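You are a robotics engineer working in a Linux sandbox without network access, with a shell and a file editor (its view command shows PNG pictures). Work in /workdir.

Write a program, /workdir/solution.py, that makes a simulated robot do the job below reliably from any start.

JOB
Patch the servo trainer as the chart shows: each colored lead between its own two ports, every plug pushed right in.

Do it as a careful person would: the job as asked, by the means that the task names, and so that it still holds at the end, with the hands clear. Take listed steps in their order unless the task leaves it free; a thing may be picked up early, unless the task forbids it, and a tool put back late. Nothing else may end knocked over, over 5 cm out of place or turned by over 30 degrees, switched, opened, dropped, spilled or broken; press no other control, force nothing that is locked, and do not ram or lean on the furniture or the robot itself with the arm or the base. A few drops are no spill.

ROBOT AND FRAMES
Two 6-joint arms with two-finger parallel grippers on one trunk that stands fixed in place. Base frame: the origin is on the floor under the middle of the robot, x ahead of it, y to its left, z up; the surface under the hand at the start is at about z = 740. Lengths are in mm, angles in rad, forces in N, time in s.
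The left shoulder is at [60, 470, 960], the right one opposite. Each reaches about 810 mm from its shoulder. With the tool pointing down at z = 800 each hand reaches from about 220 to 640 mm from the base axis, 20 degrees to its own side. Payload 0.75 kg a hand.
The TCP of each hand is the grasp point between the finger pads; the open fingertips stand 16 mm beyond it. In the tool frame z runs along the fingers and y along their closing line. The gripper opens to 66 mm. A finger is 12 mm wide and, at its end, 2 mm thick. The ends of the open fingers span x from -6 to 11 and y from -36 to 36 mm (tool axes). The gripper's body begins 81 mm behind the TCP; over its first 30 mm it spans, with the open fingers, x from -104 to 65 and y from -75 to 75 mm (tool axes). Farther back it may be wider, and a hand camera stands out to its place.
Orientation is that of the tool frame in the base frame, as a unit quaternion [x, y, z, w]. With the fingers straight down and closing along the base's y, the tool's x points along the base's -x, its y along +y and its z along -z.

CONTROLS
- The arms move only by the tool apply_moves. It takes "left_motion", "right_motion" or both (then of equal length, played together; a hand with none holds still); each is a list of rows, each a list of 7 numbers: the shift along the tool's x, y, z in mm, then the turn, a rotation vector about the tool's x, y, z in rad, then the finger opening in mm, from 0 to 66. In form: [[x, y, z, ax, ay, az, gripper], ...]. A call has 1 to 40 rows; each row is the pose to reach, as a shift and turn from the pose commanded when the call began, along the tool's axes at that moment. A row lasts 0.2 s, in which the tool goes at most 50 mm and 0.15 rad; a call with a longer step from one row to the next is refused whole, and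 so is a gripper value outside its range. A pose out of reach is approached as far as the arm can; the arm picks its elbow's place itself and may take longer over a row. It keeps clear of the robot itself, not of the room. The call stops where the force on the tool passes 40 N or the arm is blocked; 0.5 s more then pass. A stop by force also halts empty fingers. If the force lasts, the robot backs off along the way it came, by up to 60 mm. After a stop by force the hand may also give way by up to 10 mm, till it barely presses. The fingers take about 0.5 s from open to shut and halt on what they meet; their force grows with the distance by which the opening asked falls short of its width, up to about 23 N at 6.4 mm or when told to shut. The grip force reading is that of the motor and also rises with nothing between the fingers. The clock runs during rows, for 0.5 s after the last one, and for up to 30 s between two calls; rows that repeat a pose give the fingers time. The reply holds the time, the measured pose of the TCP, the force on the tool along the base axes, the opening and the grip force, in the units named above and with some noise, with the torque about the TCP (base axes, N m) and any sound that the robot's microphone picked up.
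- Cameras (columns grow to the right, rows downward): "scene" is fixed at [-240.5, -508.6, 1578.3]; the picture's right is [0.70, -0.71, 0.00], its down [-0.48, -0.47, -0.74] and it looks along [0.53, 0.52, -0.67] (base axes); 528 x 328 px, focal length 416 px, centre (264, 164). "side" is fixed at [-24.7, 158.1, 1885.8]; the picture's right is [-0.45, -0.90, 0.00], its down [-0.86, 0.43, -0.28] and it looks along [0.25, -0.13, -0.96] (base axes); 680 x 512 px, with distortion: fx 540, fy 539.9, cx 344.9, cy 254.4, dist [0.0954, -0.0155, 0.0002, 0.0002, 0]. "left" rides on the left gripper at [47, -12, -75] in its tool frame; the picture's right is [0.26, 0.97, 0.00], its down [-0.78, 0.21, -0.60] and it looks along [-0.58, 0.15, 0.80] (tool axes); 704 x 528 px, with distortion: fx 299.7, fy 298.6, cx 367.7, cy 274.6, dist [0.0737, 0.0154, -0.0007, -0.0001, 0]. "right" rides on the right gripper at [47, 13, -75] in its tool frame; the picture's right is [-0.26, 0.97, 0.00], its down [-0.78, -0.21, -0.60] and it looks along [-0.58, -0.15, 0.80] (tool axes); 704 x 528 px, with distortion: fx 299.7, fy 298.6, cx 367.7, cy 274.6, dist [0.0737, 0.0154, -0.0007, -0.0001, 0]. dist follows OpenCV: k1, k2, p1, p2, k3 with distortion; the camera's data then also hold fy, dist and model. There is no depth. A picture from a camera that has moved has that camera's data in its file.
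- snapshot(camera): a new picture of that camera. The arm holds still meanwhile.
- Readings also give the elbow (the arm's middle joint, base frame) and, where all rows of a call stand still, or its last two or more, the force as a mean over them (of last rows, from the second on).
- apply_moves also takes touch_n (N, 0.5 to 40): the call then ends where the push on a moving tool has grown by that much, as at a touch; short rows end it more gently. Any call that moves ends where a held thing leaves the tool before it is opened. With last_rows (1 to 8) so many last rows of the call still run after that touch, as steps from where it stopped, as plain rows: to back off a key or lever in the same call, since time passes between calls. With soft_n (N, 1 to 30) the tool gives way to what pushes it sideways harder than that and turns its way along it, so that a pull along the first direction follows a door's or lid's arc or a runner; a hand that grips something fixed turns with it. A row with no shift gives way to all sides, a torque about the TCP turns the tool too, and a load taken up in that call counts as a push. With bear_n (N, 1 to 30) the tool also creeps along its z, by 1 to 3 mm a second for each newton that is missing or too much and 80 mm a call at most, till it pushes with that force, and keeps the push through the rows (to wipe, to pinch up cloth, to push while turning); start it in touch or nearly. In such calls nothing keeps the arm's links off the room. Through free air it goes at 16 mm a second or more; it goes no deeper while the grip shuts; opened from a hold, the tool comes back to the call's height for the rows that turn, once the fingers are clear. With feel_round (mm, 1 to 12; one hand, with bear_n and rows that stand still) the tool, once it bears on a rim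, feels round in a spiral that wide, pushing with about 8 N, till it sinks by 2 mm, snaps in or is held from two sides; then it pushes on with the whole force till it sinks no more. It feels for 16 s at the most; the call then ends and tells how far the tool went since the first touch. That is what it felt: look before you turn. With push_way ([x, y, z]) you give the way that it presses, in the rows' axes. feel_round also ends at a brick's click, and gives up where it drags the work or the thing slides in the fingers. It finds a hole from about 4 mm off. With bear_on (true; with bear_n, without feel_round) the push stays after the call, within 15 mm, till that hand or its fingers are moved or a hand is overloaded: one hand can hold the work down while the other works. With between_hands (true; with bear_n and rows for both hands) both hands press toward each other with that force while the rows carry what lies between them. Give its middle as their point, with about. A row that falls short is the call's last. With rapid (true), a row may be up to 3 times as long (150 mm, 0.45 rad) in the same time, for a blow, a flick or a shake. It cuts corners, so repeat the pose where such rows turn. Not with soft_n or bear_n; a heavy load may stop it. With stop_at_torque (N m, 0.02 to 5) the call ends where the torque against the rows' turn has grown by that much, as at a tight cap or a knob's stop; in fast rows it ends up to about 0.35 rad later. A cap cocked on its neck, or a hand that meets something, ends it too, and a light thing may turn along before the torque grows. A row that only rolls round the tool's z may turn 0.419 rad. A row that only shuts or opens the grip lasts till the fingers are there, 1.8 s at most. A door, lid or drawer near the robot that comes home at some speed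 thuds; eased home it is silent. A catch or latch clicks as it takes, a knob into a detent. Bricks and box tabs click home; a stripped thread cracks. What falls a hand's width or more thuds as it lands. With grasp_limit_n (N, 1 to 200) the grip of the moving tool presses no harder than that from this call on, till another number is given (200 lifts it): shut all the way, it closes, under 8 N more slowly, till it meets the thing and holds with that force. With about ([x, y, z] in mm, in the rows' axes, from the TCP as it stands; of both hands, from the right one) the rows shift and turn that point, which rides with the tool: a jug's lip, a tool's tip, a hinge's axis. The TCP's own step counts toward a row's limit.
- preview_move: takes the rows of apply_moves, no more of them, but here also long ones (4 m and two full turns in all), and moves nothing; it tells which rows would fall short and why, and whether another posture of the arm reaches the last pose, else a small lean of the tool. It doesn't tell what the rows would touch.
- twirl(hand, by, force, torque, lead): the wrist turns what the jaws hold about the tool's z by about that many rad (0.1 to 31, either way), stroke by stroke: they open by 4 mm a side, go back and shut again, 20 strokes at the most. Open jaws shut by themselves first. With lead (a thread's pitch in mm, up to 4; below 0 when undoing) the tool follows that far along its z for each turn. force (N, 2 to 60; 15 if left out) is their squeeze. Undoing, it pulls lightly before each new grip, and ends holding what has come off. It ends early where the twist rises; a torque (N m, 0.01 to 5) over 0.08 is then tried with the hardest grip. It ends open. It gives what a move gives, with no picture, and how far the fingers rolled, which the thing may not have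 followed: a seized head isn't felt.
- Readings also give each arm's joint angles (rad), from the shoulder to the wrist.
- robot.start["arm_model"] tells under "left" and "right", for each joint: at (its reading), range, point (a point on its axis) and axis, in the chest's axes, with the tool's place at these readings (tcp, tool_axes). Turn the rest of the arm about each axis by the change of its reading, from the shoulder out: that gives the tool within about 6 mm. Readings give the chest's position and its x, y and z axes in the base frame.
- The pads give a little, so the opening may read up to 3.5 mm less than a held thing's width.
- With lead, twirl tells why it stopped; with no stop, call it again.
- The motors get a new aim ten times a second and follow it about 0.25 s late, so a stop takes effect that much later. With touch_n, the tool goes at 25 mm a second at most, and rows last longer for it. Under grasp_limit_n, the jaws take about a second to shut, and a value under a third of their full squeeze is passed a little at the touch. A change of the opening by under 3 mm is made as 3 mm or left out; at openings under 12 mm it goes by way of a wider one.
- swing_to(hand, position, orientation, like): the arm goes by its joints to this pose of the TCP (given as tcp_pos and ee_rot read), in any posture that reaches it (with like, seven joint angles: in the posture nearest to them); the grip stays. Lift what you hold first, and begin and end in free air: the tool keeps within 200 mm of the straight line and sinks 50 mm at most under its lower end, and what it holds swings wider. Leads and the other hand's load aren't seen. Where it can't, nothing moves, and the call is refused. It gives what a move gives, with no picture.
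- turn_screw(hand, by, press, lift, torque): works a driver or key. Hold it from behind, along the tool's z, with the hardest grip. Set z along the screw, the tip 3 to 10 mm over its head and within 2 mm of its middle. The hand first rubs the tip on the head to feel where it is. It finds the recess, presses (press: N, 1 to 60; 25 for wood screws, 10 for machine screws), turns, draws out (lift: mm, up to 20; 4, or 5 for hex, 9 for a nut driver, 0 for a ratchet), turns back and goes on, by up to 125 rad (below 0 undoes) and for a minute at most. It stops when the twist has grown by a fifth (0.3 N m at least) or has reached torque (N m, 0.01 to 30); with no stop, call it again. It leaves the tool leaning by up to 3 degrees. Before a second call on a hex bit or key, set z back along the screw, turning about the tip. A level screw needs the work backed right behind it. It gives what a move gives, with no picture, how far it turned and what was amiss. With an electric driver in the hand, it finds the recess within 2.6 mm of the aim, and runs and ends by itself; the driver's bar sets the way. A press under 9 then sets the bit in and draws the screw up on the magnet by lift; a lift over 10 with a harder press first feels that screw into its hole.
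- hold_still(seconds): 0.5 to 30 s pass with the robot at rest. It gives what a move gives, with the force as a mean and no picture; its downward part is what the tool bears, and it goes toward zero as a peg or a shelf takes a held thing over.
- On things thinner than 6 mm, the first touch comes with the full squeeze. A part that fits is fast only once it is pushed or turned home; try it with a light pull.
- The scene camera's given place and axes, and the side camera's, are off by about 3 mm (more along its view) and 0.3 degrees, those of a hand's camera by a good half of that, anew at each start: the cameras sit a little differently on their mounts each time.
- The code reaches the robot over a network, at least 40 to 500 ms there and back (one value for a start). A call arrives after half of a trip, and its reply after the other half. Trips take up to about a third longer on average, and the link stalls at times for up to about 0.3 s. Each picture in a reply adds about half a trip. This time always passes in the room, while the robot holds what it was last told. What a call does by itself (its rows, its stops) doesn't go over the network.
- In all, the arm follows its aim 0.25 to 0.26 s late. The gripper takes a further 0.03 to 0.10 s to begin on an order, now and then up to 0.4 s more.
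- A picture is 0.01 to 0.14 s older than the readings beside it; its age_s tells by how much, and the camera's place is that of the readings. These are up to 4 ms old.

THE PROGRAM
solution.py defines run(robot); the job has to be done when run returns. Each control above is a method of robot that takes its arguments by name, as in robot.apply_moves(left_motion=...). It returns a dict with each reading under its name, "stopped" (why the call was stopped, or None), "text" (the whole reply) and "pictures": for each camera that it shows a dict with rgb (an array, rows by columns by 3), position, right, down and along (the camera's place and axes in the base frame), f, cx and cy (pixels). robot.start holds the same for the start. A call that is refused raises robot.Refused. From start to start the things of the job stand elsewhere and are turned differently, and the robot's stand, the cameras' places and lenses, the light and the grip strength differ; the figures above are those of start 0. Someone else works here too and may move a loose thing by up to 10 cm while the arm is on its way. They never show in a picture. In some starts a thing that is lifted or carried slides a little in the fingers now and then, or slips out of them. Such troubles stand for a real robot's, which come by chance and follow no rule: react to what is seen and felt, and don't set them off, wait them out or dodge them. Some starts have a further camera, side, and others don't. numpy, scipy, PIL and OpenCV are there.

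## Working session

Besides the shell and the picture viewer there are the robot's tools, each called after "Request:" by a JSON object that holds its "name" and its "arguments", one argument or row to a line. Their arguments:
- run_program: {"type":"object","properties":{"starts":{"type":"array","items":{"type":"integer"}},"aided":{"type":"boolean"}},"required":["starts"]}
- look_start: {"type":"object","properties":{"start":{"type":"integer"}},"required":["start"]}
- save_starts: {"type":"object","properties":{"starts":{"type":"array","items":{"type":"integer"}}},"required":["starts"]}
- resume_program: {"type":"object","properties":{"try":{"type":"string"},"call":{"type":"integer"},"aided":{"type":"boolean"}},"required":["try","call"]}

Start 0 reads:
time: 0.0
left_tcp_pos: [331.8, 255.4, 1115.8]
left_ee_rot: [0.0, 1.0, 0.004, -0.004]
left_ft_force: [-0.7, -0.7, 0.1]
left_moment: [-0.01, -0.01, 0.0]
left_opening: 66.1
left_grip_force: 0.0
left_joint angles: [0.668, -0.021, 0.0, 1.41, 0.0, 1.763, 0.667]
left_elbow: [102.0, 436.9, 1261.0]
right_tcp_pos: [339.9, -96.5, 1003.6]
right_ee_rot: [-0.001, 1.0, -0.005, -0.003]
right_ft_force: [0.6, 0.1, 0.4]
right_moment: [-0.02, -0.01, -0.01]
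right_opening: 66.1
right_grip_force: 0.0
right_joint angles: [0.929, 0.393, 0.0, 1.216, 0.0, 1.546, 0.927]
right_elbow: [162.1, -334.2, 1214.8]
chest position: [-0.1, 0.1, 959.8]
chest axes: [[1.0, 0.0, 0.0], [0.0, 1.0, 0.0], [0.0, 0.0, 1.0]]
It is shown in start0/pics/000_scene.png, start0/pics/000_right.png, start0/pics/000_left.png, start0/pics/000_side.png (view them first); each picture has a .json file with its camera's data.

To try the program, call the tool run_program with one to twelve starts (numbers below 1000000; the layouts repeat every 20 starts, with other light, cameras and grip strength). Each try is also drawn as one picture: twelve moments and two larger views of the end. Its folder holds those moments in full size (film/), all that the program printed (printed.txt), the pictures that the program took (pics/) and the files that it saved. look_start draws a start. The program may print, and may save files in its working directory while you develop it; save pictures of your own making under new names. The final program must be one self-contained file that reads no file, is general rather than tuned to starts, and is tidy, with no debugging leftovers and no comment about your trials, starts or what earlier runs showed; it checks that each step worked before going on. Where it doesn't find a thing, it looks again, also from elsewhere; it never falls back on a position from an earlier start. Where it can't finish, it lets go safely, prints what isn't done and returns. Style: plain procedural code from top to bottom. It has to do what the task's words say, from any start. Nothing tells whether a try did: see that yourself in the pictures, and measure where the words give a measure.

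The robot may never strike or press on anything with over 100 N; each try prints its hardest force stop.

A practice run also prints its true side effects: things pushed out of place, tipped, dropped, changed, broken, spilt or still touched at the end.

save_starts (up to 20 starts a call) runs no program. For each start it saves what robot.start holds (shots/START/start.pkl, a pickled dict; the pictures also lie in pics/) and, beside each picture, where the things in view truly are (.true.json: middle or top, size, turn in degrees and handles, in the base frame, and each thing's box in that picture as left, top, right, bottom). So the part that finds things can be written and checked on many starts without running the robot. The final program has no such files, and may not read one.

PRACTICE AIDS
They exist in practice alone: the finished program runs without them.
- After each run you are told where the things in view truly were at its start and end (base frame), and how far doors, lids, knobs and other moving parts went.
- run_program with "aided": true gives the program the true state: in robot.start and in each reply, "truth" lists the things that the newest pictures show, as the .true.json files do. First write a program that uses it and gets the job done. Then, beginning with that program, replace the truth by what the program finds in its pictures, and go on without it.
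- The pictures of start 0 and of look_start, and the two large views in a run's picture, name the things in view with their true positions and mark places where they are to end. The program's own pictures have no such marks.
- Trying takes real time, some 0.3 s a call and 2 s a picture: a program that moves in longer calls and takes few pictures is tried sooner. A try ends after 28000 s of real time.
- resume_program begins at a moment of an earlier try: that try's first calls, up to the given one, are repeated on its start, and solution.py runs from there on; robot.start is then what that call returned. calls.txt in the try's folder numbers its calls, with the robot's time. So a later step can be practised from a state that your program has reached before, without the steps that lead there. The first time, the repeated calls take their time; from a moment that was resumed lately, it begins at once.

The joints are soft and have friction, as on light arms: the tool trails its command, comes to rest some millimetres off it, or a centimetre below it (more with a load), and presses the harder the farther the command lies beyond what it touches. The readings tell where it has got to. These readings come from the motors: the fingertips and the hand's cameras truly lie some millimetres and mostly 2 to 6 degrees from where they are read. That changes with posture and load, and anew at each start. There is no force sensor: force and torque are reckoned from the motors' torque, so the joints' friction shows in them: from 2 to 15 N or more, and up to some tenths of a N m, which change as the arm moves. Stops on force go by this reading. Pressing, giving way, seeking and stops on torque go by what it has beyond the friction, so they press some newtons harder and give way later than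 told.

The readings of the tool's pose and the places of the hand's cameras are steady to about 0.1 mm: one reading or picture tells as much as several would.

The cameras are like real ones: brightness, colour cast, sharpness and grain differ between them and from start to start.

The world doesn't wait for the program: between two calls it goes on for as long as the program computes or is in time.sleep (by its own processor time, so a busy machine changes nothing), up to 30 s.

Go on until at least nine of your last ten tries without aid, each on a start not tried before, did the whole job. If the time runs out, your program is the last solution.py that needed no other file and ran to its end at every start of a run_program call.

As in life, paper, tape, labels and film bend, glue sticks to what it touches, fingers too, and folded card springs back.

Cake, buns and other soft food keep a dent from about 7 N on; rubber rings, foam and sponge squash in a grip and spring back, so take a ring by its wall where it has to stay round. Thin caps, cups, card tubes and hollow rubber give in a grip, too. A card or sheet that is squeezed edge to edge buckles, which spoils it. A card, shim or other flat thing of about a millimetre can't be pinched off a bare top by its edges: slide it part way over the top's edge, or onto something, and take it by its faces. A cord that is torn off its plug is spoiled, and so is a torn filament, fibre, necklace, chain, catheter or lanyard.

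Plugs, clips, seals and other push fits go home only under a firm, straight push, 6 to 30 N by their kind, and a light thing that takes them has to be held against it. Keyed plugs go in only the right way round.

```bash
cd /workdir; ls -laR . | head -50; cat start0/pics/*.json; nproc; free -g; python3 -V
```

```text
.:
total 16
drwxr-xr-x  4 agent agent 4096 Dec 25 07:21 .
drwxr-xr-x 22 root  root  4096 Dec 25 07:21 ..
drwxr-xr-x  2 agent agent 4096 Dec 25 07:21 pics
drwxr-xr-x  3 agent agent 4096 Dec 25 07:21 start0

./pics:
total 8
drwxr-xr-x 2 agent agent 4096 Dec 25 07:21 .
drwxr-xr-x 4 agent agent 4096 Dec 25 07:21 ..

./start0:
total 12
drwxr-xr-x 3 agent agent 4096 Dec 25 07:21 .
drwxr-xr-x 4 agent agent 4096 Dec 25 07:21 ..
drwxr-xr-x 2 agent agent 4096 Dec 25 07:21 pics

./start0/pics:
total 1668
drwxr-xr-x 2 agent agent   4096 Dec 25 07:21 .
drwxr-xr-x 3 agent agent   4096 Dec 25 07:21 ..
-rw-r--r-- 1 agent agent    275 Jan  1  1970 000_left.json
-rw-r--r-- 1 agent agent 457135 Jan  1  1970 000_left.png
-rw-r--r-- 1 agent agent    277 Jan  1  1970 000_right.json
-rw-r--r-- 1 agent agent 479358 Jan  1  1970 000_right.png
-rw-r--r-- 1 agent agent    197 Jan  1  1970 000_scene.json
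-rw-r--r-- 1 agent agent 224411 Jan  1  1970 000_scene.png
-rw-r--r-- 1 agent agent    272 Jan  1  1970 000_side.json
-rw-r--r-- 1 agent agent 513176 Jan  1  1970 000_side.png
{"position": [284.6, 241.5, 1191.1], "right": [-0.2552, 0.9669, 0.0077], "down": [0.7799, 0.2011, 0.5927], "along": [0.5715, 0.1573, -0.8054], "f": 299.7, "cx": 367.7, "cy": 274.6, "fy": 298.6, "dist": [0.0737, 0.0154, -0.0007, -0.0001, 0], "model": "radial", "age_s": 0.068}{"position": [293.3, -83.2, 1078.7], "right": [0.2555, 0.9668, -0.0129], "down": [0.7799, -0.1983, 0.5937], "along": [0.5714, -0.1618, -0.8046], "f": 299.7, "cx": 367.7, "cy": 274.6, "fy": 298.6, "dist": [0.0737, 0.0154, -0.0007, -0.0001, 0], "model": "radial", "age_s": 0.071}{"position": [-240.5, -508.6, 1578.3], "right": [0.6999, -0.7142, 0.0], "down": [-0.4771, -0.4675, -0.7442], "along": [0.5315, 0.5209, -0.668], "f": 416.1, "cx": 264.0, "cy": 164.0, "age_s": 0.068}{"position": [-24.7, 158.1, 1885.8], "right": [-0.4461, -0.895, 0.0], "down": [-0.8582, 0.4278, -0.2838], "along": [0.254, -0.1266, -0.9589], "f": 540.0, "cx": 344.9, "cy": 254.4, "fy": 539.9, "dist": [0.0954, -0.0155, 0.0002, 0.0002, 0], "model": "radial", "age_s": 0.08}2
               total        used        free      shared  buff/cache   available
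Mem:               3           0           3           0           0           3
Swap:              0           0           0
Python 3.13.15
```

View /workdir/start0/pics/000_scene.png

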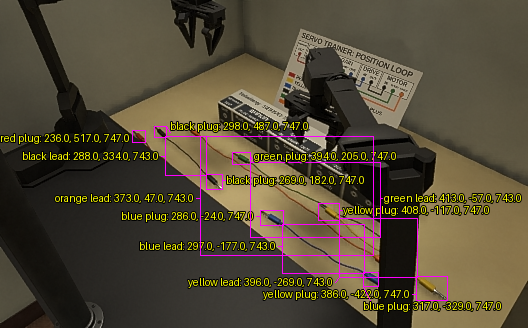

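View /workdir/start0/pics/000_right.png

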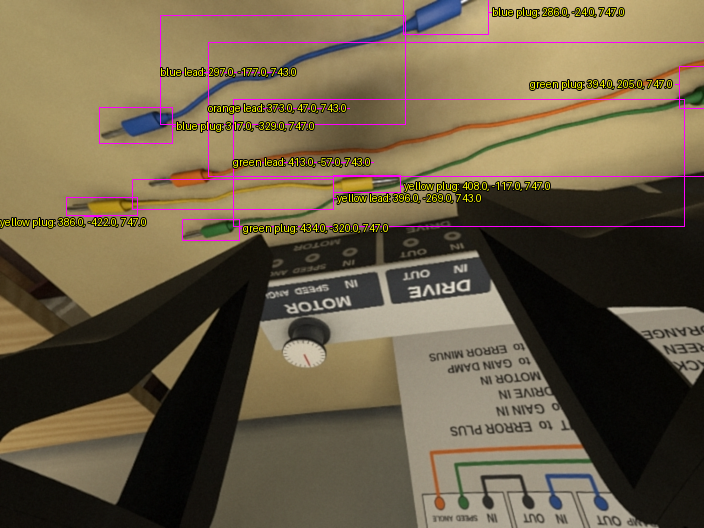

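View /workdir/start0/pics/000_left.png

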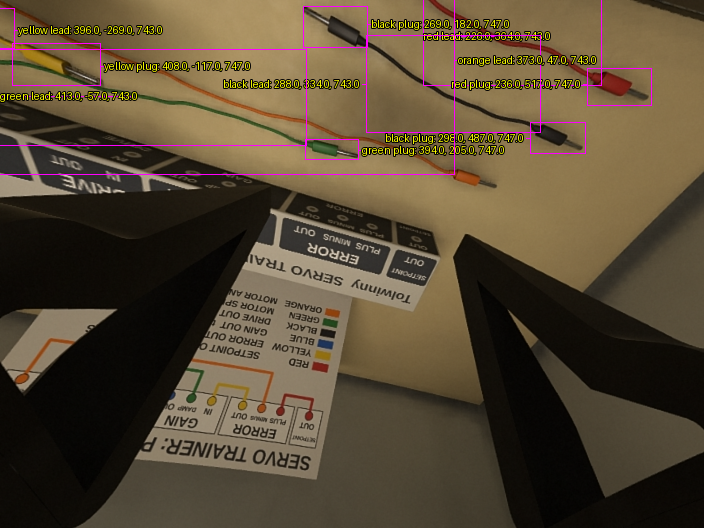

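View /workdir/start0/pics/000_side.png

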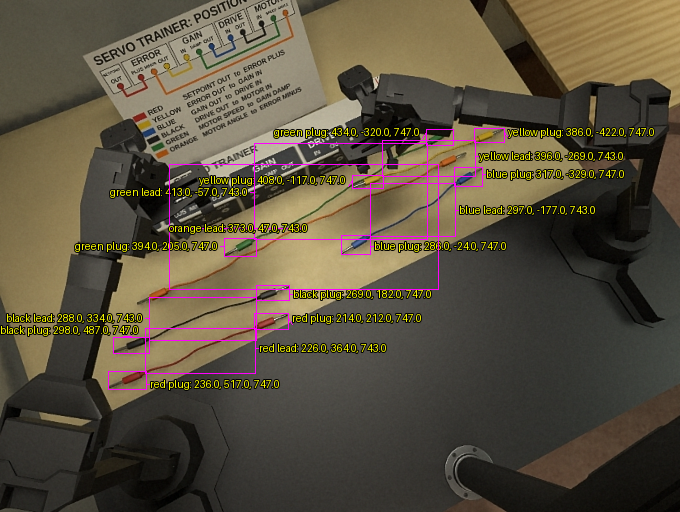

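Request:
{"name": "save_starts", "arguments": {
  "starts": [0,1,2,3,4,5,6,7,8,9,10,11,12,13,14,15,16,17,18,19]
}}

```text
shots/0: start.pkl, pics/000_scene.true.json, pics/000_right.true.json, pics/000_left.true.json, pics/000_side.true.json
shots/1: start.pkl, pics/000_scene.true.json, pics/000_right.true.json, pics/000_left.true.json, pics/000_side.true.json
shots/2: start.pkl, pics/000_scene.true.json, pics/000_right.true.json, pics/000_left.true.json, pics/000_side.true.json
shots/3: start.pkl, pics/000_scene.true.json, pics/000_right.true.json, pics/000_left.true.json, pics/000_side.true.json
shots/4: start.pkl, pics/000_scene.true.json, pics/000_right.true.json, pics/000_left.true.json, pics/000_side.true.json
shots/5: start.pkl, pics/000_scene.true.json, pics/000_right.true.json, pics/000_left.true.json, pics/000_side.true.json
shots/6: start.pkl, pics/000_scene.true.json, pics/000_right.true.json, pics/000_left.true.json, pics/000_side.true.json
shots/7: start.pkl, pics/000_scene.true.json, pics/000_right.true.json, pics/000_left.true.json, pics/000_side.true.json
shots/8: start.pkl, pics/000_scene.true.json, pics/000_right.true.json, pics/000_left.true.json, pics/000_side.true.json
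shots/9: start.pkl, pics/000_scene.true.json, pics/000_right.true.json, pics/000_left.true.json, pics/000_side.true.json
shots/10: start.pkl, pics/000_scene.true.json, pics/000_right.true.json, pics/000_left.true.json, pics/000_side.true.json
shots/11: start.pkl, pics/000_scene.true.json, pics/000_right.true.json, pics/000_left.true.json, pics/000_side.true.json
shots/12: start.pkl, pics/000_scene.true.json, pics/000_right.true.json, pics/000_left.true.json, pics/000_side.true.json
shots/13: start.pkl, pics/000_scene.true.json, pics/000_right.true.json, pics/000_left.true.json, pics/000_side.true.json
shots/14: start.pkl, pics/000_scene.true.json, pics/000_right.true.json, pics/000_left.true.json, pics/000_side.true.json
shots/15: start.pkl, pics/000_scene.true.json, pics/000_right.true.json, pics/000_left.true.json, pics/000_side.true.json
shots/16: start.pkl, pics/000_scene.true.json, pics/000_right.true.json, pics/000_left.true.json, pics/000_side.true.json
shots/17: start.pkl, pics/000_scene.true.json, pics/000_right.true.json, pics/000_left.true.json, pics/000_side.true.json
shots/18: start.pkl, pics/000_scene.true.json, pics/000_right.true.json, pics/000_left.true.json, pics/000_side.true.json
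shots/19: start.pkl, pics/000_scene.true.json, pics/000_right.true.json, pics/000_left.true.json, pics/000_side.true.json
```

```bash
cd /workdir; ls shots/0 shots/0/pics; cat shots/0/pics/000_side.true.json; echo; python3 -c "
import pickle
s=pickle.load(open('shots/0/start.pkl','rb'))
for k,v in s.items():
    if k=='pictures':
        for c,p in v.items(): print(c,{a:(b if a!='rgb' else b.shape) for a,b in p.items()})
    else: print(k,repr(v))
"; pip list 2>/dev/null
```

```text
shots/0:
pics
start.pkl

shots/0/pics:
000_left.json
000_left.png
000_left.true.json
000_right.json
000_right.png
000_right.true.json
000_scene.json
000_scene.png
000_scene.true.json
000_side.json
000_side.png
000_side.true.json
{"time_s": 0.0, "things": [{"name": "red lead", "centre": [226.0, 364.0, 743.0], "corners": [[217.0, 246.0, 747.0], [217.0, 246.0, 747.0], [234.0, 482.0, 747.0], [234.0, 482.0, 747.0]], "top_z": 747.0, "box": [145, 328, 255, 373]}, {"name": "red plug", "centre": [236.0, 517.0, 747.0], "size": [14.0, 14.0, 74.0], "yaw": 167.0, "tilt": 90, "foot_top_z": [740.0, 754.0], "box": [108, 371, 146, 389]}, {"name": "red plug", "centre": [214.0, 212.0, 747.0], "size": [14.0, 14.0, 74.0], "yaw": 6.0, "tilt": 90, "foot_top_z": [740.0, 754.0], "box": [254, 313, 288, 329]}, {"name": "yellow lead", "centre": [396.0, -269.0, 743.0], "corners": [[388.0, -387.0, 747.0], [388.0, -387.0, 747.0], [406.0, -152.0, 747.0], [406.0, -152.0, 747.0]], "top_z": 747.0, "box": [382, 140, 475, 176]}, {"name": "yellow plug", "centre": [408.0, -117.0, 747.0], "size": [14.0, 14.0, 74.0], "yaw": 166.0, "tilt": 90, "foot_top_z": [740.0, 754.0], "box": [352, 175, 383, 188]}, {"name": "yellow plug", "centre": [386.0, -422.0, 747.0], "size": [14.0, 14.0, 74.0], "yaw": 166.0, "tilt": 90, "foot_top_z": [740.0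, 754.0], "box": [474, 128, 504, 142]}, {"name": "blue lead", "centre": [297.0, -177.0, 743.0], "corners": [[290.0, -59.0, 747.0], [313.0, -294.0, 747.0], [313.0, -294.0, 747.0], [290.0, -59.0, 747.0]], "top_z": 747.0, "box": [370, 183, 455, 236]}, {"name": "blue plug", "centre": [286.0, -24.0, 747.0], "size": [14.0, 14.0, 74.0], "yaw": 177.0, "tilt": 90, "foot_top_z": [740.0, 754.0], "box": [341, 235, 370, 254]}, {"name": "blue plug", "centre": [317.0, -329.0, 747.0], "size": [14.0, 14.0, 74.0], "yaw": 14.0, "tilt": 90, "foot_top_z": [740.0, 754.0], "box": [454, 167, 482, 186]}, {"name": "black lead", "centre": [288.0, 334.0, 743.0], "corners": [[272.0, 217.0, 747.0], [272.0, 217.0, 747.0], [295.0, 452.0, 747.0], [295.0, 452.0, 747.0]], "top_z": 747.0, "box": [149, 297, 256, 340]}, {"name": "black plug", "centre": [298.0, 487.0, 747.0], "size": [14.0, 14.0, 74.0], "yaw": 3.0, "tilt": 90, "foot_top_z": [740.0, 754.0], "box": [113, 337, 149, 353]}, {"name": "black plug", "centre": [269.0, 182.0, 747.0], "size": [14.0, 14.0, 74.0], "yaw": 166.0, "tilt": 90, "foot_top_z": [740.0, 754.0], "box": [256, 285, 289, 300]}, {"name": "green lead", "centre": [413.0, -57.0, 743.0], "corners": [[397.0, 170.0, 747.0], [431.0, -285.0, 747.0], [431.0, -285.0, 747.0], [397.0, 170.0, 747.0]], "top_z": 747.0, "box": [254, 143, 427, 239]}, {"name": "green plug", "centre": [394.0, 205.0, 747.0], "size": [14.0, 14.0, 74.0], "yaw": 175.0, "tilt": 90, "foot_top_z": [740.0, 754.0], "box": [224, 238, 256, 256]}, {"name": "green plug", "centre": [434.0, -320.0, 747.0], "size": [14.0, 14.0, 74.0], "yaw": 175.0, "tilt": 90, "foot_top_z": [740.0, 754.0], "box": [426, 129, 453, 145]}, {"name": "orange lead", "centre": [373.0, 47.0, 743.0], "corners": [[374.0, 375.0, 747.0], [370.0, -281.0, 747.0], [370.0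, -281.0, 747.0], [374.0, 375.0, 747.0]], "top_z": 747.0, "box": [169, 164, 438, 289]}]}
stopped None
text 'time: 0.0\nleft_tcp_pos: [331.8, 255.4, 1115.8]\nleft_ee_rot: [0.0, 1.0, 0.004, -0.004]\nleft_ft_force: [-0.7, -0.7, 0.1]\nleft_moment: [-0.01, -0.01, 0.0]\nleft_opening: 66.1\nleft_grip_force: 0.0\nleft_joint angles: [0.668, -0.021, 0.0, 1.41, 0.0, 1.763, 0.667]\nleft_elbow: [102.0, 436.9, 1261.0]\nright_tcp_pos: [339.9, -96.5, 1003.6]\nright_ee_rot: [-0.001, 1.0, -0.005, -0.003]\nright_ft_force: [0.6, 0.1, 0.4]\nright_moment: [-0.02, -0.01, -0.01]\nright_opening: 66.1\nright_grip_force: 0.0\nright_joint angles: [0.929, 0.393, 0.0, 1.216, 0.0, 1.546, 0.927]\nright_elbow: [162.1, -334.2, 1214.8]\nchest position: [-0.1, 0.1, 959.8]\nchest axes: [[1.0, 0.0, 0.0], [0.0, 1.0, 0.0], [0.0, 0.0, 1.0]]'
time 0.0
left_tcp_pos [331.8, 255.4, 1115.8]
left_ee_rot [0.0, 1.0, 0.004, -0.004]
left_ft_force [-0.7, -0.7, 0.1]
left_moment [-0.01, -0.01, 0.0]
left_opening 66.1
left_grip_force 0.0
left_joint angles [0.668, -0.021, 0.0, 1.41, 0.0, 1.763, 0.667]
left_elbow [102.0, 436.9, 1261.0]
right_tcp_pos [339.9, -96.5, 1003.6]
right_ee_rot [-0.001, 1.0, -0.005, -0.003]
right_ft_force [0.6, 0.1, 0.4]
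right_moment [-0.02, -0.01, -0.01]
right_opening 66.1
right_grip_force 0.0
right_joint angles [0.929, 0.393, 0.0, 1.216, 0.0, 1.546, 0.927]
right_elbow [162.1, -334.2, 1214.8]
chest position [-0.1, 0.1, 959.8]
chest axes [[1.0, 0.0, 0.0], [0.0, 1.0, 0.0], [0.0, 0.0, 1.0]]
scene {'position': array([-240.5, -508.6, 1578.3]), 'right': array([ 0.6999, -0.7142,  0.    ]), 'down': array([-0.4771, -0.4675, -0.7442]), 'along': array([ 0.5315,  0.5209, -0.668 ]), 'f': 416.1, 'cx': 264.0, 'cy': 164.0, 'age_s': 0.068, 'rgb': (328, 528, 3)}
right {'position': array([ 293.3,  -83.2, 1078.7]), 'right': array([ 0.2555,  0.9668, -0.0129]), 'down': array([ 0.7799, -0.1983,  0.5937]), 'along': array([ 0.5714, -0.1618, -0.8046]), 'f': 299.7, 'cx': 367.7, 'cy': 274.6, 'fy': 298.6, 'dist': array([ 0.0737,  0.0154, -0.0007, -0.0001,  0.    ]), 'model': 'radial', 'age_s': 0.071, 'rgb': (528, 704, 3)}
left {'position': array([ 284.6,  241.5, 1191.1]), 'right': array([-0.2552,  0.9669,  0.0077]), 'down': array([0.7799, 0.2011, 0.5927]), 'along': array([ 0.5715,  0.1573, -0.8054]), 'f': 299.7, 'cx': 367.7, 'cy': 274.6, 'fy': 298.6, 'dist': array([ 0.0737,  0.0154, -0.0007, -0.0001,  0.    ]), 'model': 'radial', 'age_s': 0.068, 'rgb': (528, 704, 3)}
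side {'position': array([ -24.7,  158.1, 1885.8]), 'right': array([-0.4461, -0.895 ,  0.    ]), 'down': array([-0.8582,  0.4278, -0.2838]), 'along': array([ 0.254 , -0.1266, -0.9589]), 'f': 540.0, 'cx': 344.9, 'cy': 254.4, 'fy': 539.9, 'dist': array([ 0.0954, -0.0155,  0.0002,  0.0002,  0.    ]), 'model': 'radial', 'age_s': 0.08, 'rgb': (512, 680, 3)}
arm_model {'left': {'at': [0.66846, -0.02059, 0.0, 1.40988, -0.0007, 1.76261, 0.66741], 'range': [[-3.05433, 3.05433], [-1.81514, 1.22173], [0.0, 0.0], [0.03491, 3.10669], [-3.05433, 3.05433], [-1.8326, 2.19911], [-3.05433, 3.05433]], 'point': [[60.0, 470.0, -48.1], [60.0, 470.0, 0.0], [60.0, 470.0, 0.0], [101.9, 436.9, 301.2], [256.3, 315.0, 337.3], [333.5, 254.1, 355.3], [332.7, 254.8, 250.6]], 'axis': [[0.0, 0.0, -1.0], [0.6198, 0.7848, 0.0], [0.0, 0.0, 0.0], [0.6198, 0.7848, 0.0], [-0.7719, 0.6096, -0.1805], [0.6197, 0.7849, 0.0007], [0.0076, -0.0069, 0.9999]], 'slides': [False, False, False, False, False, False, False], 'tcp': [332.0, 255.4, 155.6], 'tool_axes': [[-1.0, 0.0001, 0.0068], [0.0001, 1.0, 0.0069], [-0.0068, 0.0069, -1.0]]}, 'right': {'at': [0.92782, 0.392, 0.0, 1.21615, -0.00052, 1.54706, 0.92607], 'range': [[-3.05433, 3.05433], [-1.81514, 1.22173], [0.0, 0.0], [0.03491, 3.10669], [-3.05433, 3.05433], [-1.8326, 2.19911], [-3.05433, 3.05433]], 'point': [[60.0, -470.0, -48.0], [60.0, -470.0, 0.0], [60.0, -470.0, 0.0], [161.7, -334.3, 254.5], [281.6, -174.3, 247.1], [341.5, -94.3, 243.3], [340.7, -95.5, 138.6]], 'axis': [[0.0, 0.0, 1.0], [-0.8003, 0.5996, 0.0], [0.0, 0.0, 0.0], [-0.8003, 0.5996, 0.0], [0.5992, 0.7997, -0.0372], [-0.8003, 0.5996, -0.0005], [-0.0076, -0.0111, -0.9999]], 'slides': [False, False, False, False, False, False, False], 'tcp': [340.0, -96.6, 43.6], 'tool_axes': [[-1.0, -0.0009, 0.0069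], [-0.001, 0.9999, -0.0111], [-0.0068, -0.0111, -0.9999]]}}
```

View /workdir/v/scene_a.png

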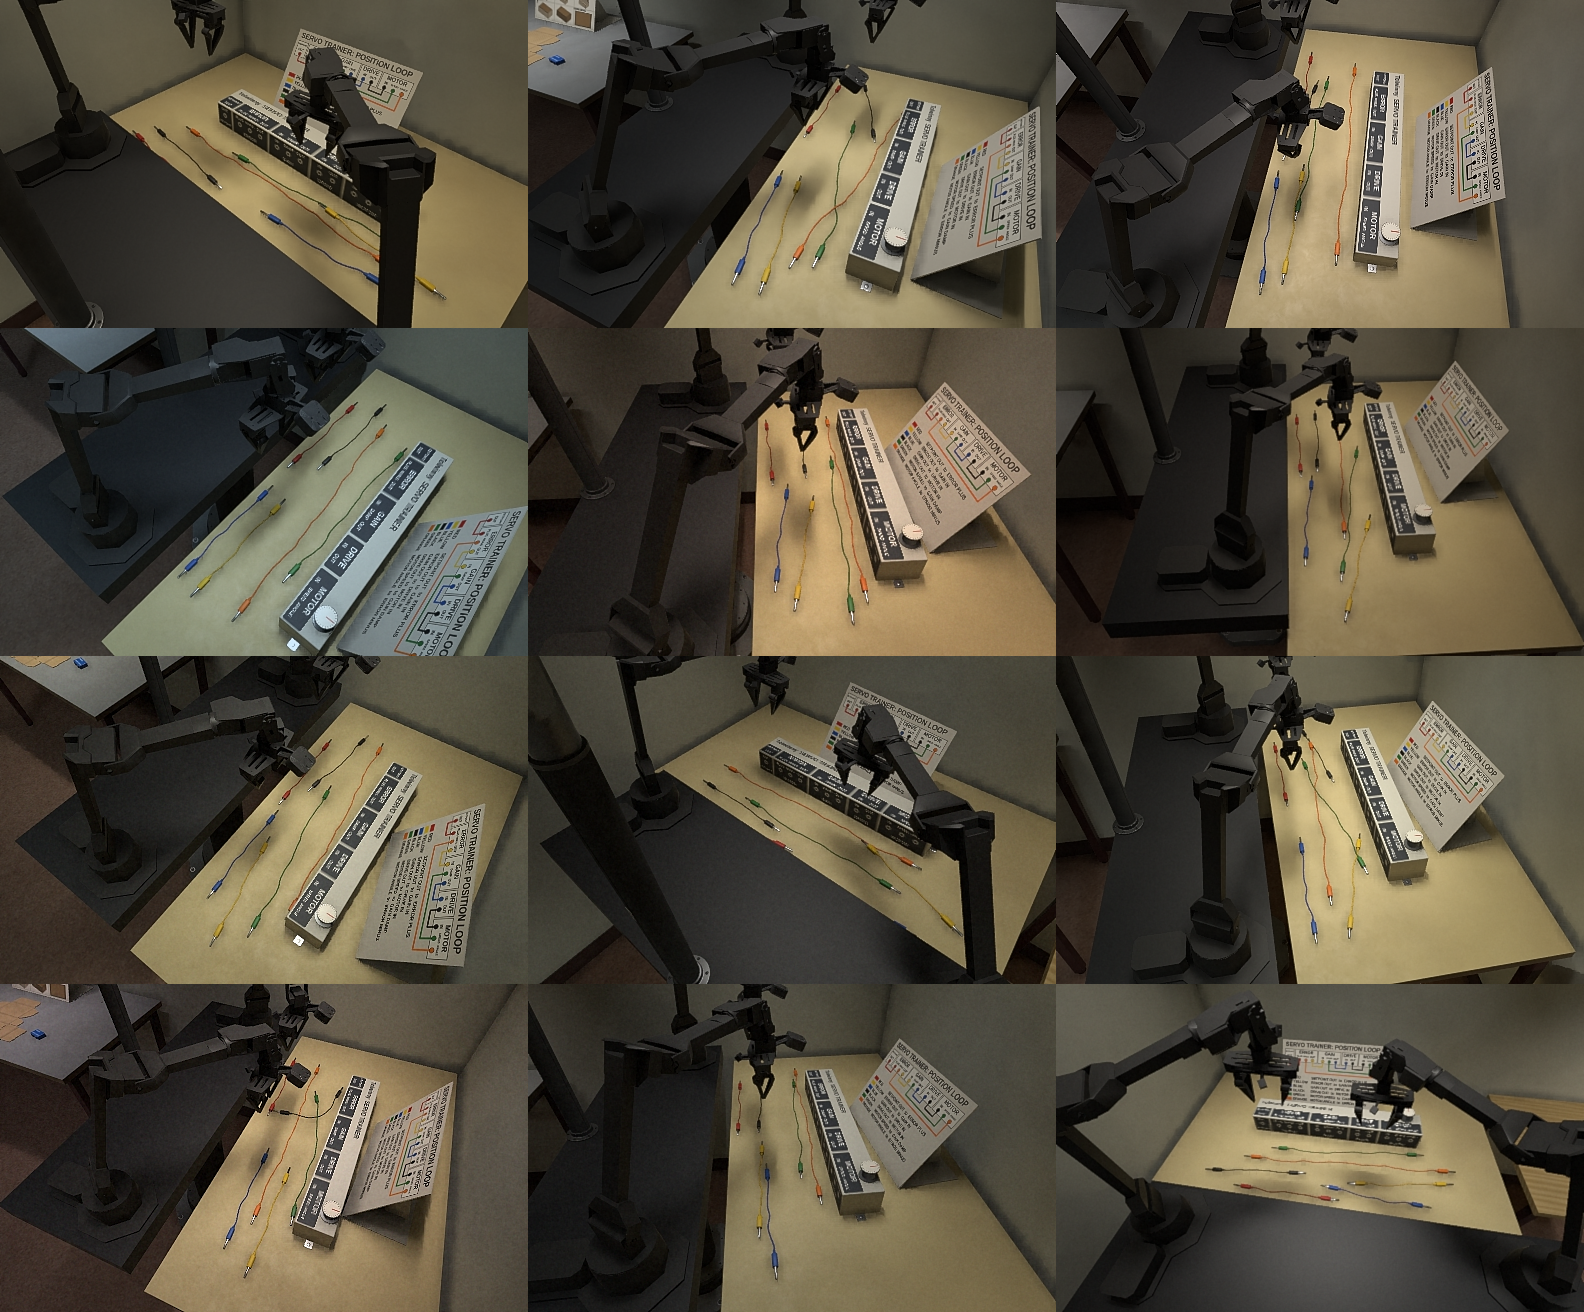

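```bash
cd /workdir; python3 -c "
import pickle,numpy as np,cv2,json
S=[pickle.load(open(f'shots/{i}/start.pkl','rb')) for i in range(20)]
def mont(ims,n,name,sz):
    ims=[cv2.resize(i,sz,interpolation=cv2.INTER_AREA) for i in ims]
    while len(ims)%n: ims.append(ims[0]*0)
    cv2.imwrite(name,np.vstack([np.hstack(ims[i:i+n]) for i in range(0,len(ims),n)])[:,:,::-1])
mont([S[i]['pictures']['side']['rgb'] for i in (1,3,4,9,12,19)],3,'v/side_a.png',(680,512))
for i in range(20):
    T={}
    for c in ('scene','side','left','right'):
        for t in json.load(open(f'shots/{i}/pics/000_{c}.true.json'))['things']:
            if 'plug' in t['name']: T[(t['name'][:-5],tuple(t['centre']))]=t['yaw']
    print(i,' '.join(f'{k[0][:3]}({k[1][0]:.0f},{k[1][1]:.0f},{k[1][2]:.0f};{v:.0f})' for k,v in sorted(T.items())))
"
```

```text
0 bla(269,182,747;166) bla(298,487,747;3) blu(286,-24,747;177) blu(317,-329,747;14) gre(394,205,747;175) gre(434,-320,747;175) red(214,212,747;6) red(236,517,747;167) yel(386,-422,747;166) yel(408,-117,747;166)
1 bla(344,529,747;29) bla(453,243,747;-167) blu(254,-68,747;179) blu(296,-371,747;16) gre(378,260,747;-180) gre(450,-257,747;169) red(247,174,747;9) red(252,480,747;170) yel(313,-65,747;180) yel(362,-367,747;179)
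2 bla(267,53,747;162) bla(316,355,747;-1) blu(259,-57,747;176) blu(286,-362,747;13) gre(341,-145,747;169) gre(355,381,747;169) red(273,508,747;173) red(283,202,747;12) yel(334,-22,747;172) yel(340,-328,747;171)
3 bla(327,99,747;169) bla(343,404,747;5) blu(249,-411,747;7) blu(256,-105,747;170) gre(465,-247,747;168) gre(492,278,747;167) red(251,46,747;7) red(262,352,747;169) yel(309,-424,747;169) yel(314,-118,747;169)
4 bla(369,448,747;10) bla(380,143,747;174) blu(277,-257,747;1) blu(315,47,747;164) gre(446,-345,747;168) gre(473,180,747;167) red(253,419,747;175) red(271,113,747;13) yel(323,-307,747;157) yel(389,-9,747;158)
5 bla(277,31,747;170) bla(286,337,747;7) blu(224,-365,747;3) blu(253,-61,747;166) gre(322,-422,747;160) gre(422,94,747;159) red(213,313,747;172) red(219,7,747;11) yel(324,-543,747;152) yel(416,-252,747;153)
6 bla(332,151,747;164) bla(371,454,747;1) blu(289,-49,747;173) blu(295,-355,747;10) gre(385,148,747;178) gre(453,-373,747;178) red(268,350,747;173) red(275,44,747;11) yel(331,-150,747;-180) yel(383,-451,747;180)
7 bla(275,208,747;170) bla(282,514,747;7) blu(201,19,747;176) blu(225,-286,747;13) gre(314,-196,747;171) gre(315,330,747;170) red(198,429,747;178) red(234,125,747;16) yel(314,-376,747;17) yel(400,-82,747;156)
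8 bla(393,523,747;28) bla(447,222,747;151) blu(284,-400,747;7) blu(294,-94,747;170) gre(365,312,747;180) gre(463,-204,747;-66) red(269,434,747;172) red(274,128,747;11) yel(379,-402,747;-8) yel(473,-111,747;145)
9 bla(320,116,747;162) bla(492,312,747;163) blu(342,-100,747;175) blu(359,-405,747;12) gre(414,248,747;-148) gre(504,-267,747;179) red(256,419,747;174) red(275,113,747;13) yel(437,-147,747;172) yel(446,-453,747;172)
10 bla(321,91,747;170) bla(332,396,747;6) blu(338,-140,747;172) blu(340,-446,747;9) gre(439,-145,747;166) gre(478,380,747;7) red(248,84,747;9) red(252,390,747;171) yel(308,-334,747;166) yel(327,-29,747;167)
11 bla(297,479,747;15) bla(331,175,747;178) blu(270,-263,747;4) blu(291,42,747;167) gre(435,263,747;176) gre(484,-261,747;176) red(246,43,747;9) red(247,349,747;171) yel(322,-49,747;179) yel(367,-352,747;178)
12 bla(390,204,747;161) bla(406,506,747;14) blu(253,-49,747;178) blu(288,-353,747;15) gre(382,-166,747;162) gre(471,353,747;167) red(286,201,747;-5) red(365,496,747;156) yel(332,-100,747;178) yel(371,-404,747;177)
13 bla(304,447,747;24) bla(388,153,747;-172) blu(246,13,747;175) blu(267,-292,747;12) gre(464,350,747;173) gre(472,-172,747;10) red(246,528,747;172) red(251,222,747;11) yel(313,-11,747;179) yel(360,-314,747;179)
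14 bla(277,20,747;171) bla(283,326,747;7) blu(230,-132,747;175) blu(247,-437,747;12) gre(318,-246,747;170) gre(322,280,747;170) red(217,311,747;174) red(230,6,747;12) yel(284,-181,747;174) yel(302,-487,747;173)
15 bla(293,372,747;16) bla(332,69,747;179) blu(224,-382,747;5) blu(241,-77,747;168) gre(394,260,747;8) gre(436,-251,747;156) red(215,400,747;173) red(225,94,747;12) yel(277,-108,747;175) yel(300,-413,747;174)
16 bla(334,429,747;18) bla(386,128,747;-178) blu(251,-319,747;4) blu(272,-14,747;167) gre(492,-361,747;169) gre(506,164,747;169) red(255,428,747;173) red(262,122,747;11) yel(308,-328,747;168) yel(320,-23,747;168)
17 bla(345,348,747;8) bla(438,61,751;-159) blu(252,-104,747;178) blu(285,-408,747;15) gre(434,-245,747;169) gre(448,281,747;169) red(277,392,747;173) red(288,86,747;12) yel(318,-143,747;19) yel(363,-446,747;-179)
18 bla(314,386,747;12) bla(333,81,747;175) blu(263,-47,747;173) blu(270,-353,747;10) gre(468,-339,747;170) gre(473,187,747;10) red(261,143,747;8) red(271,449,747;169) yel(262,46,747;180) yel(312,-256,747;179)
19 bla(299,445,747;10) bla(307,139,747;173) blu(287,-353,747;-1) blu(336,-51,747;162) gre(365,-206,747;158) gre(488,303,747;155) red(251,367,747;174) red(263,62,747;12) yel(361,-437,747;154) yel(443,-142,747;155)
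```

View /workdir/v/side_a.png

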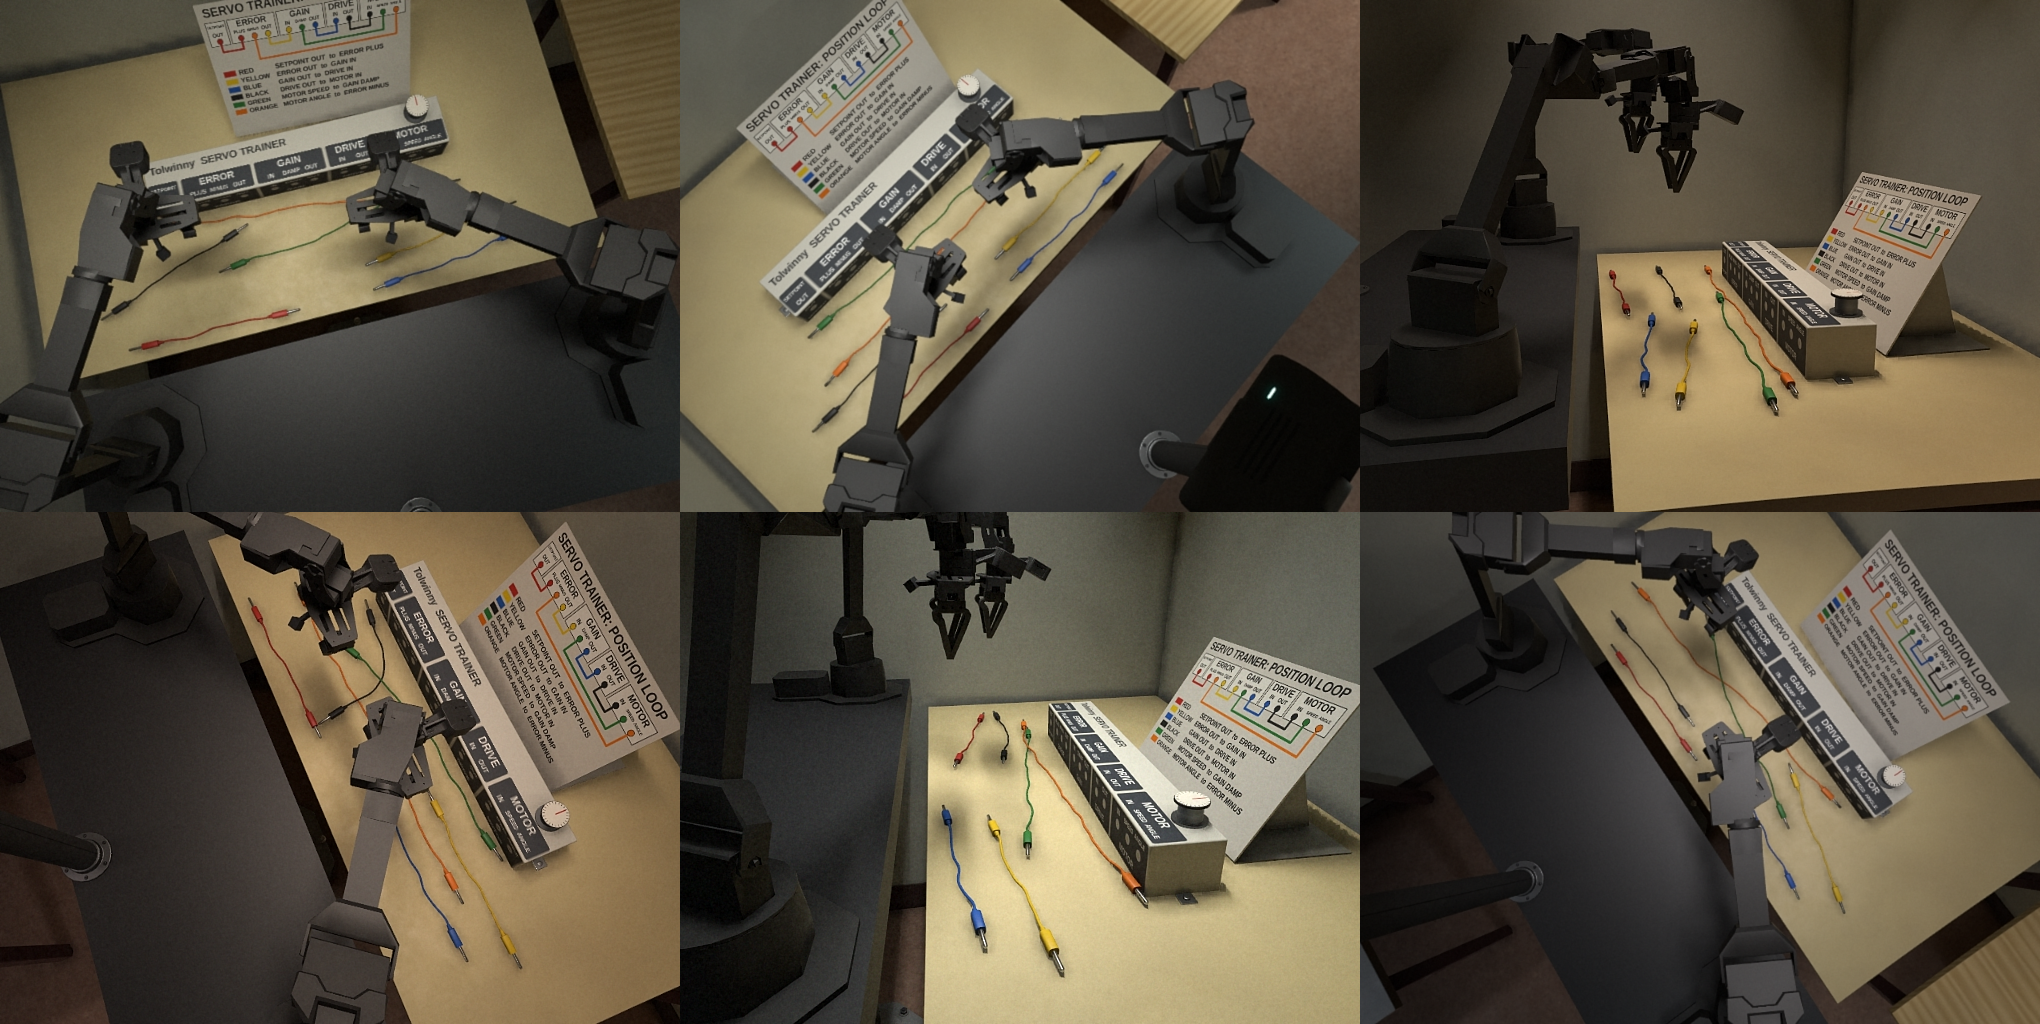

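```bash
cd /workdir; cat > lib0.py <<'E'
import numpy as np,cv2,pickle,json
def K(p): return np.array([[p['f'],0,p['cx']],[0,p.get('fy',p['f']),p['cy']],[0,0,1.]])
def D(p): return np.array(p.get('dist',[0,0,0,0,0]),float)
def Rm(p): return np.array([p['right'],p['down'],p['along']],float).T
def ray(p,uv):
    n=cv2.undistortPoints(np.array(uv,float).reshape(-1,1,2),K(p),D(p)).reshape(-1,2)
    return (Rm(p)@np.c_[n,np.ones(len(n))].T).T
def onz(p,uv,z):
    r=ray(p,uv);o=np.array(p['position']);return o+r*((z-o[2])/r[:,2])[:,None]
def proj(p,X):
    c=(np.array(X,float).reshape(-1,3)-np.array(p['position']))@Rm(p)
    return cv2.projectPoints(c,np.zeros(3),np.zeros(3),K(p),D(p))[0].reshape(-1,2)
def ortho(p,z,x0=150,x1=750,y0=-600,y1=600,s=1.0):
    xs=np.arange(x1,x0,-s);ys=np.arange(y1,y0,-s)
    Y,X=np.meshgrid(ys,xs)
    uv=proj(p,np.c_[X.ravel(),Y.ravel(),np.full(X.size,z)]).reshape(*X.shape,2).astype(np.float32)
    return cv2.remap(p['rgb'],uv[...,0],uv[...,1],cv2.INTER_LINEAR)
E
python3 -c "
from lib0 import *
s=pickle.load(open('shots/0/start.pkl','rb'))
p=s['pictures']
a=ortho(p['side'],740);b=ortho(p['scene'],740)
cv2.imwrite('v/o.png',np.vstack([a,b])[:,:,::-1])
"
```

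```text
(no output)
```

View /workdir/v/o.png

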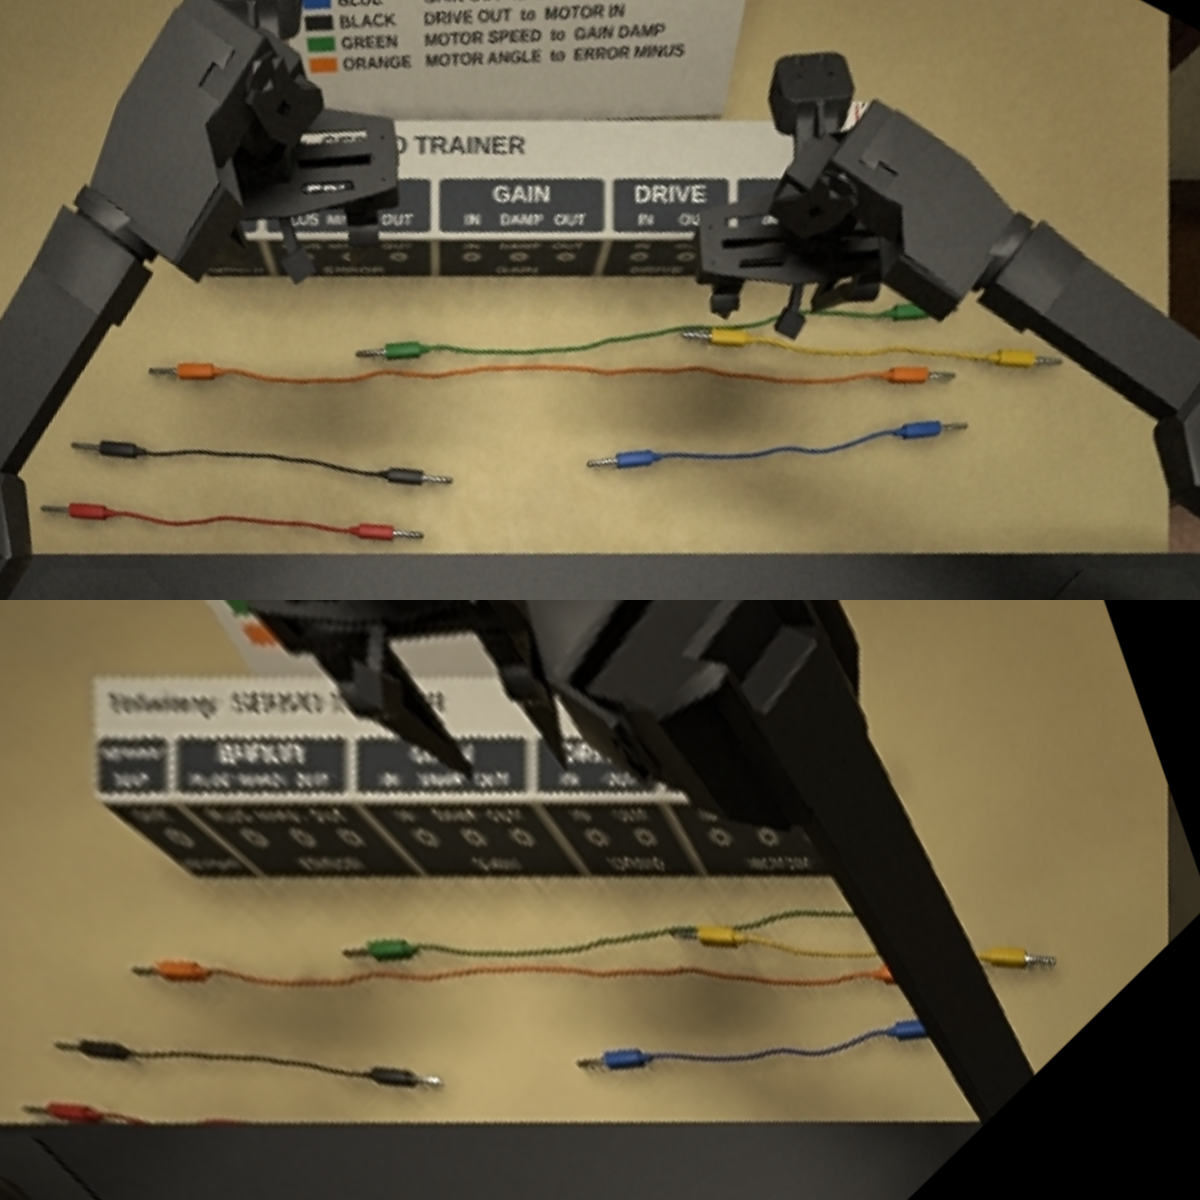

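```bash
cd /workdir; cat > solution.py <<'E'
import numpy as np, pickle
from scipy.spatial.transform import Rotation as Rot
DOWN=np.diag([-1.,1,-1])
def pose(yaw,tilt):
    return Rot.from_euler('z',yaw,degrees=True).as_matrix()@Rot.from_euler('y',-tilt,degrees=True).as_matrix()@DOWN
def run(robot):
    st={'r':robot.start}
    log=[]
    def go(h,p,R,g):
        r=st['r']
        p0=np.array(r[h+'_tcp_pos']);R0=Rot.from_quat(r[h+'_ee_rot']).as_matrix()
        d=R0.T@(np.array(p)-p0);w=Rot.from_matrix(R0.T@R).as_rotvec()
        n=int(max(np.linalg.norm(d)/35,np.linalg.norm(w)/.12))+1
        rows=[[*(d*k/n),*(w*k/n),g] for k in range(1,n+1)]
        rows.append(rows[-1])
        r=robot.apply_moves(**{h+'_motion':[[float(x) for x in a] for a in rows]})
        st['r']=r
        print(h,p,r[h+'_tcp_pos'],np.degrees(Rot.from_matrix(R.T@Rot.from_quat(r[h+'_ee_rot']).as_matrix()).as_rotvec()).round(2),r['stopped'],list(r['pictures']),r[h+'_ft_force'],r['time'])
    def look(*cams):
        for c in cams:
            r=robot.snapshot(camera=c)
            log.append(r)
    print(robot.start.keys(), [x for x in dir(robot) if x[0]!='_'])
    go('left',[300,400,1000],pose(0,0),66)
    print(st['r']['text'])
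    go('right',[330,-100,900],pose(0,0),66);look('right','side')
    print(log[-1]['text'],log[-1].keys())
    go('right',[380,-100,850],pose(0,20),66);look('right')
    go('right',[420,-100,800],pose(0,20),12);look('right')
    go('right',[420,-100,800],pose(0,0),12);look('right')
    go('right',[420,-100,800],pose(0,35),12);look('right')
    go('right',[420,-200,800],pose(0,20),66);look('right')
    go('right',[380,50,850],pose(0,20),66);look('right')
    go('right',[300,-60,850],pose(0,0),66);look('right')
    go('right',[286,-34,800],pose(90,0),40);look('right','side','scene')
    go('right',[286,-34,770],pose(90,0),40);look('right')
    go('right',[330,-300,950],pose(0,0),66);look('right')
    go('left',[380,300,850],pose(0,20),66);look('left')
    go('left',[420,300,800],pose(0,20),66);look('left')
    go('left',[420,300,800],pose(0,20),0);look('left')
    go('left',[400,150,950],pose(0,30),66);look('left')
    pickle.dump(log,open('log.pkl','wb'))
E
```

```text
(no output)
```

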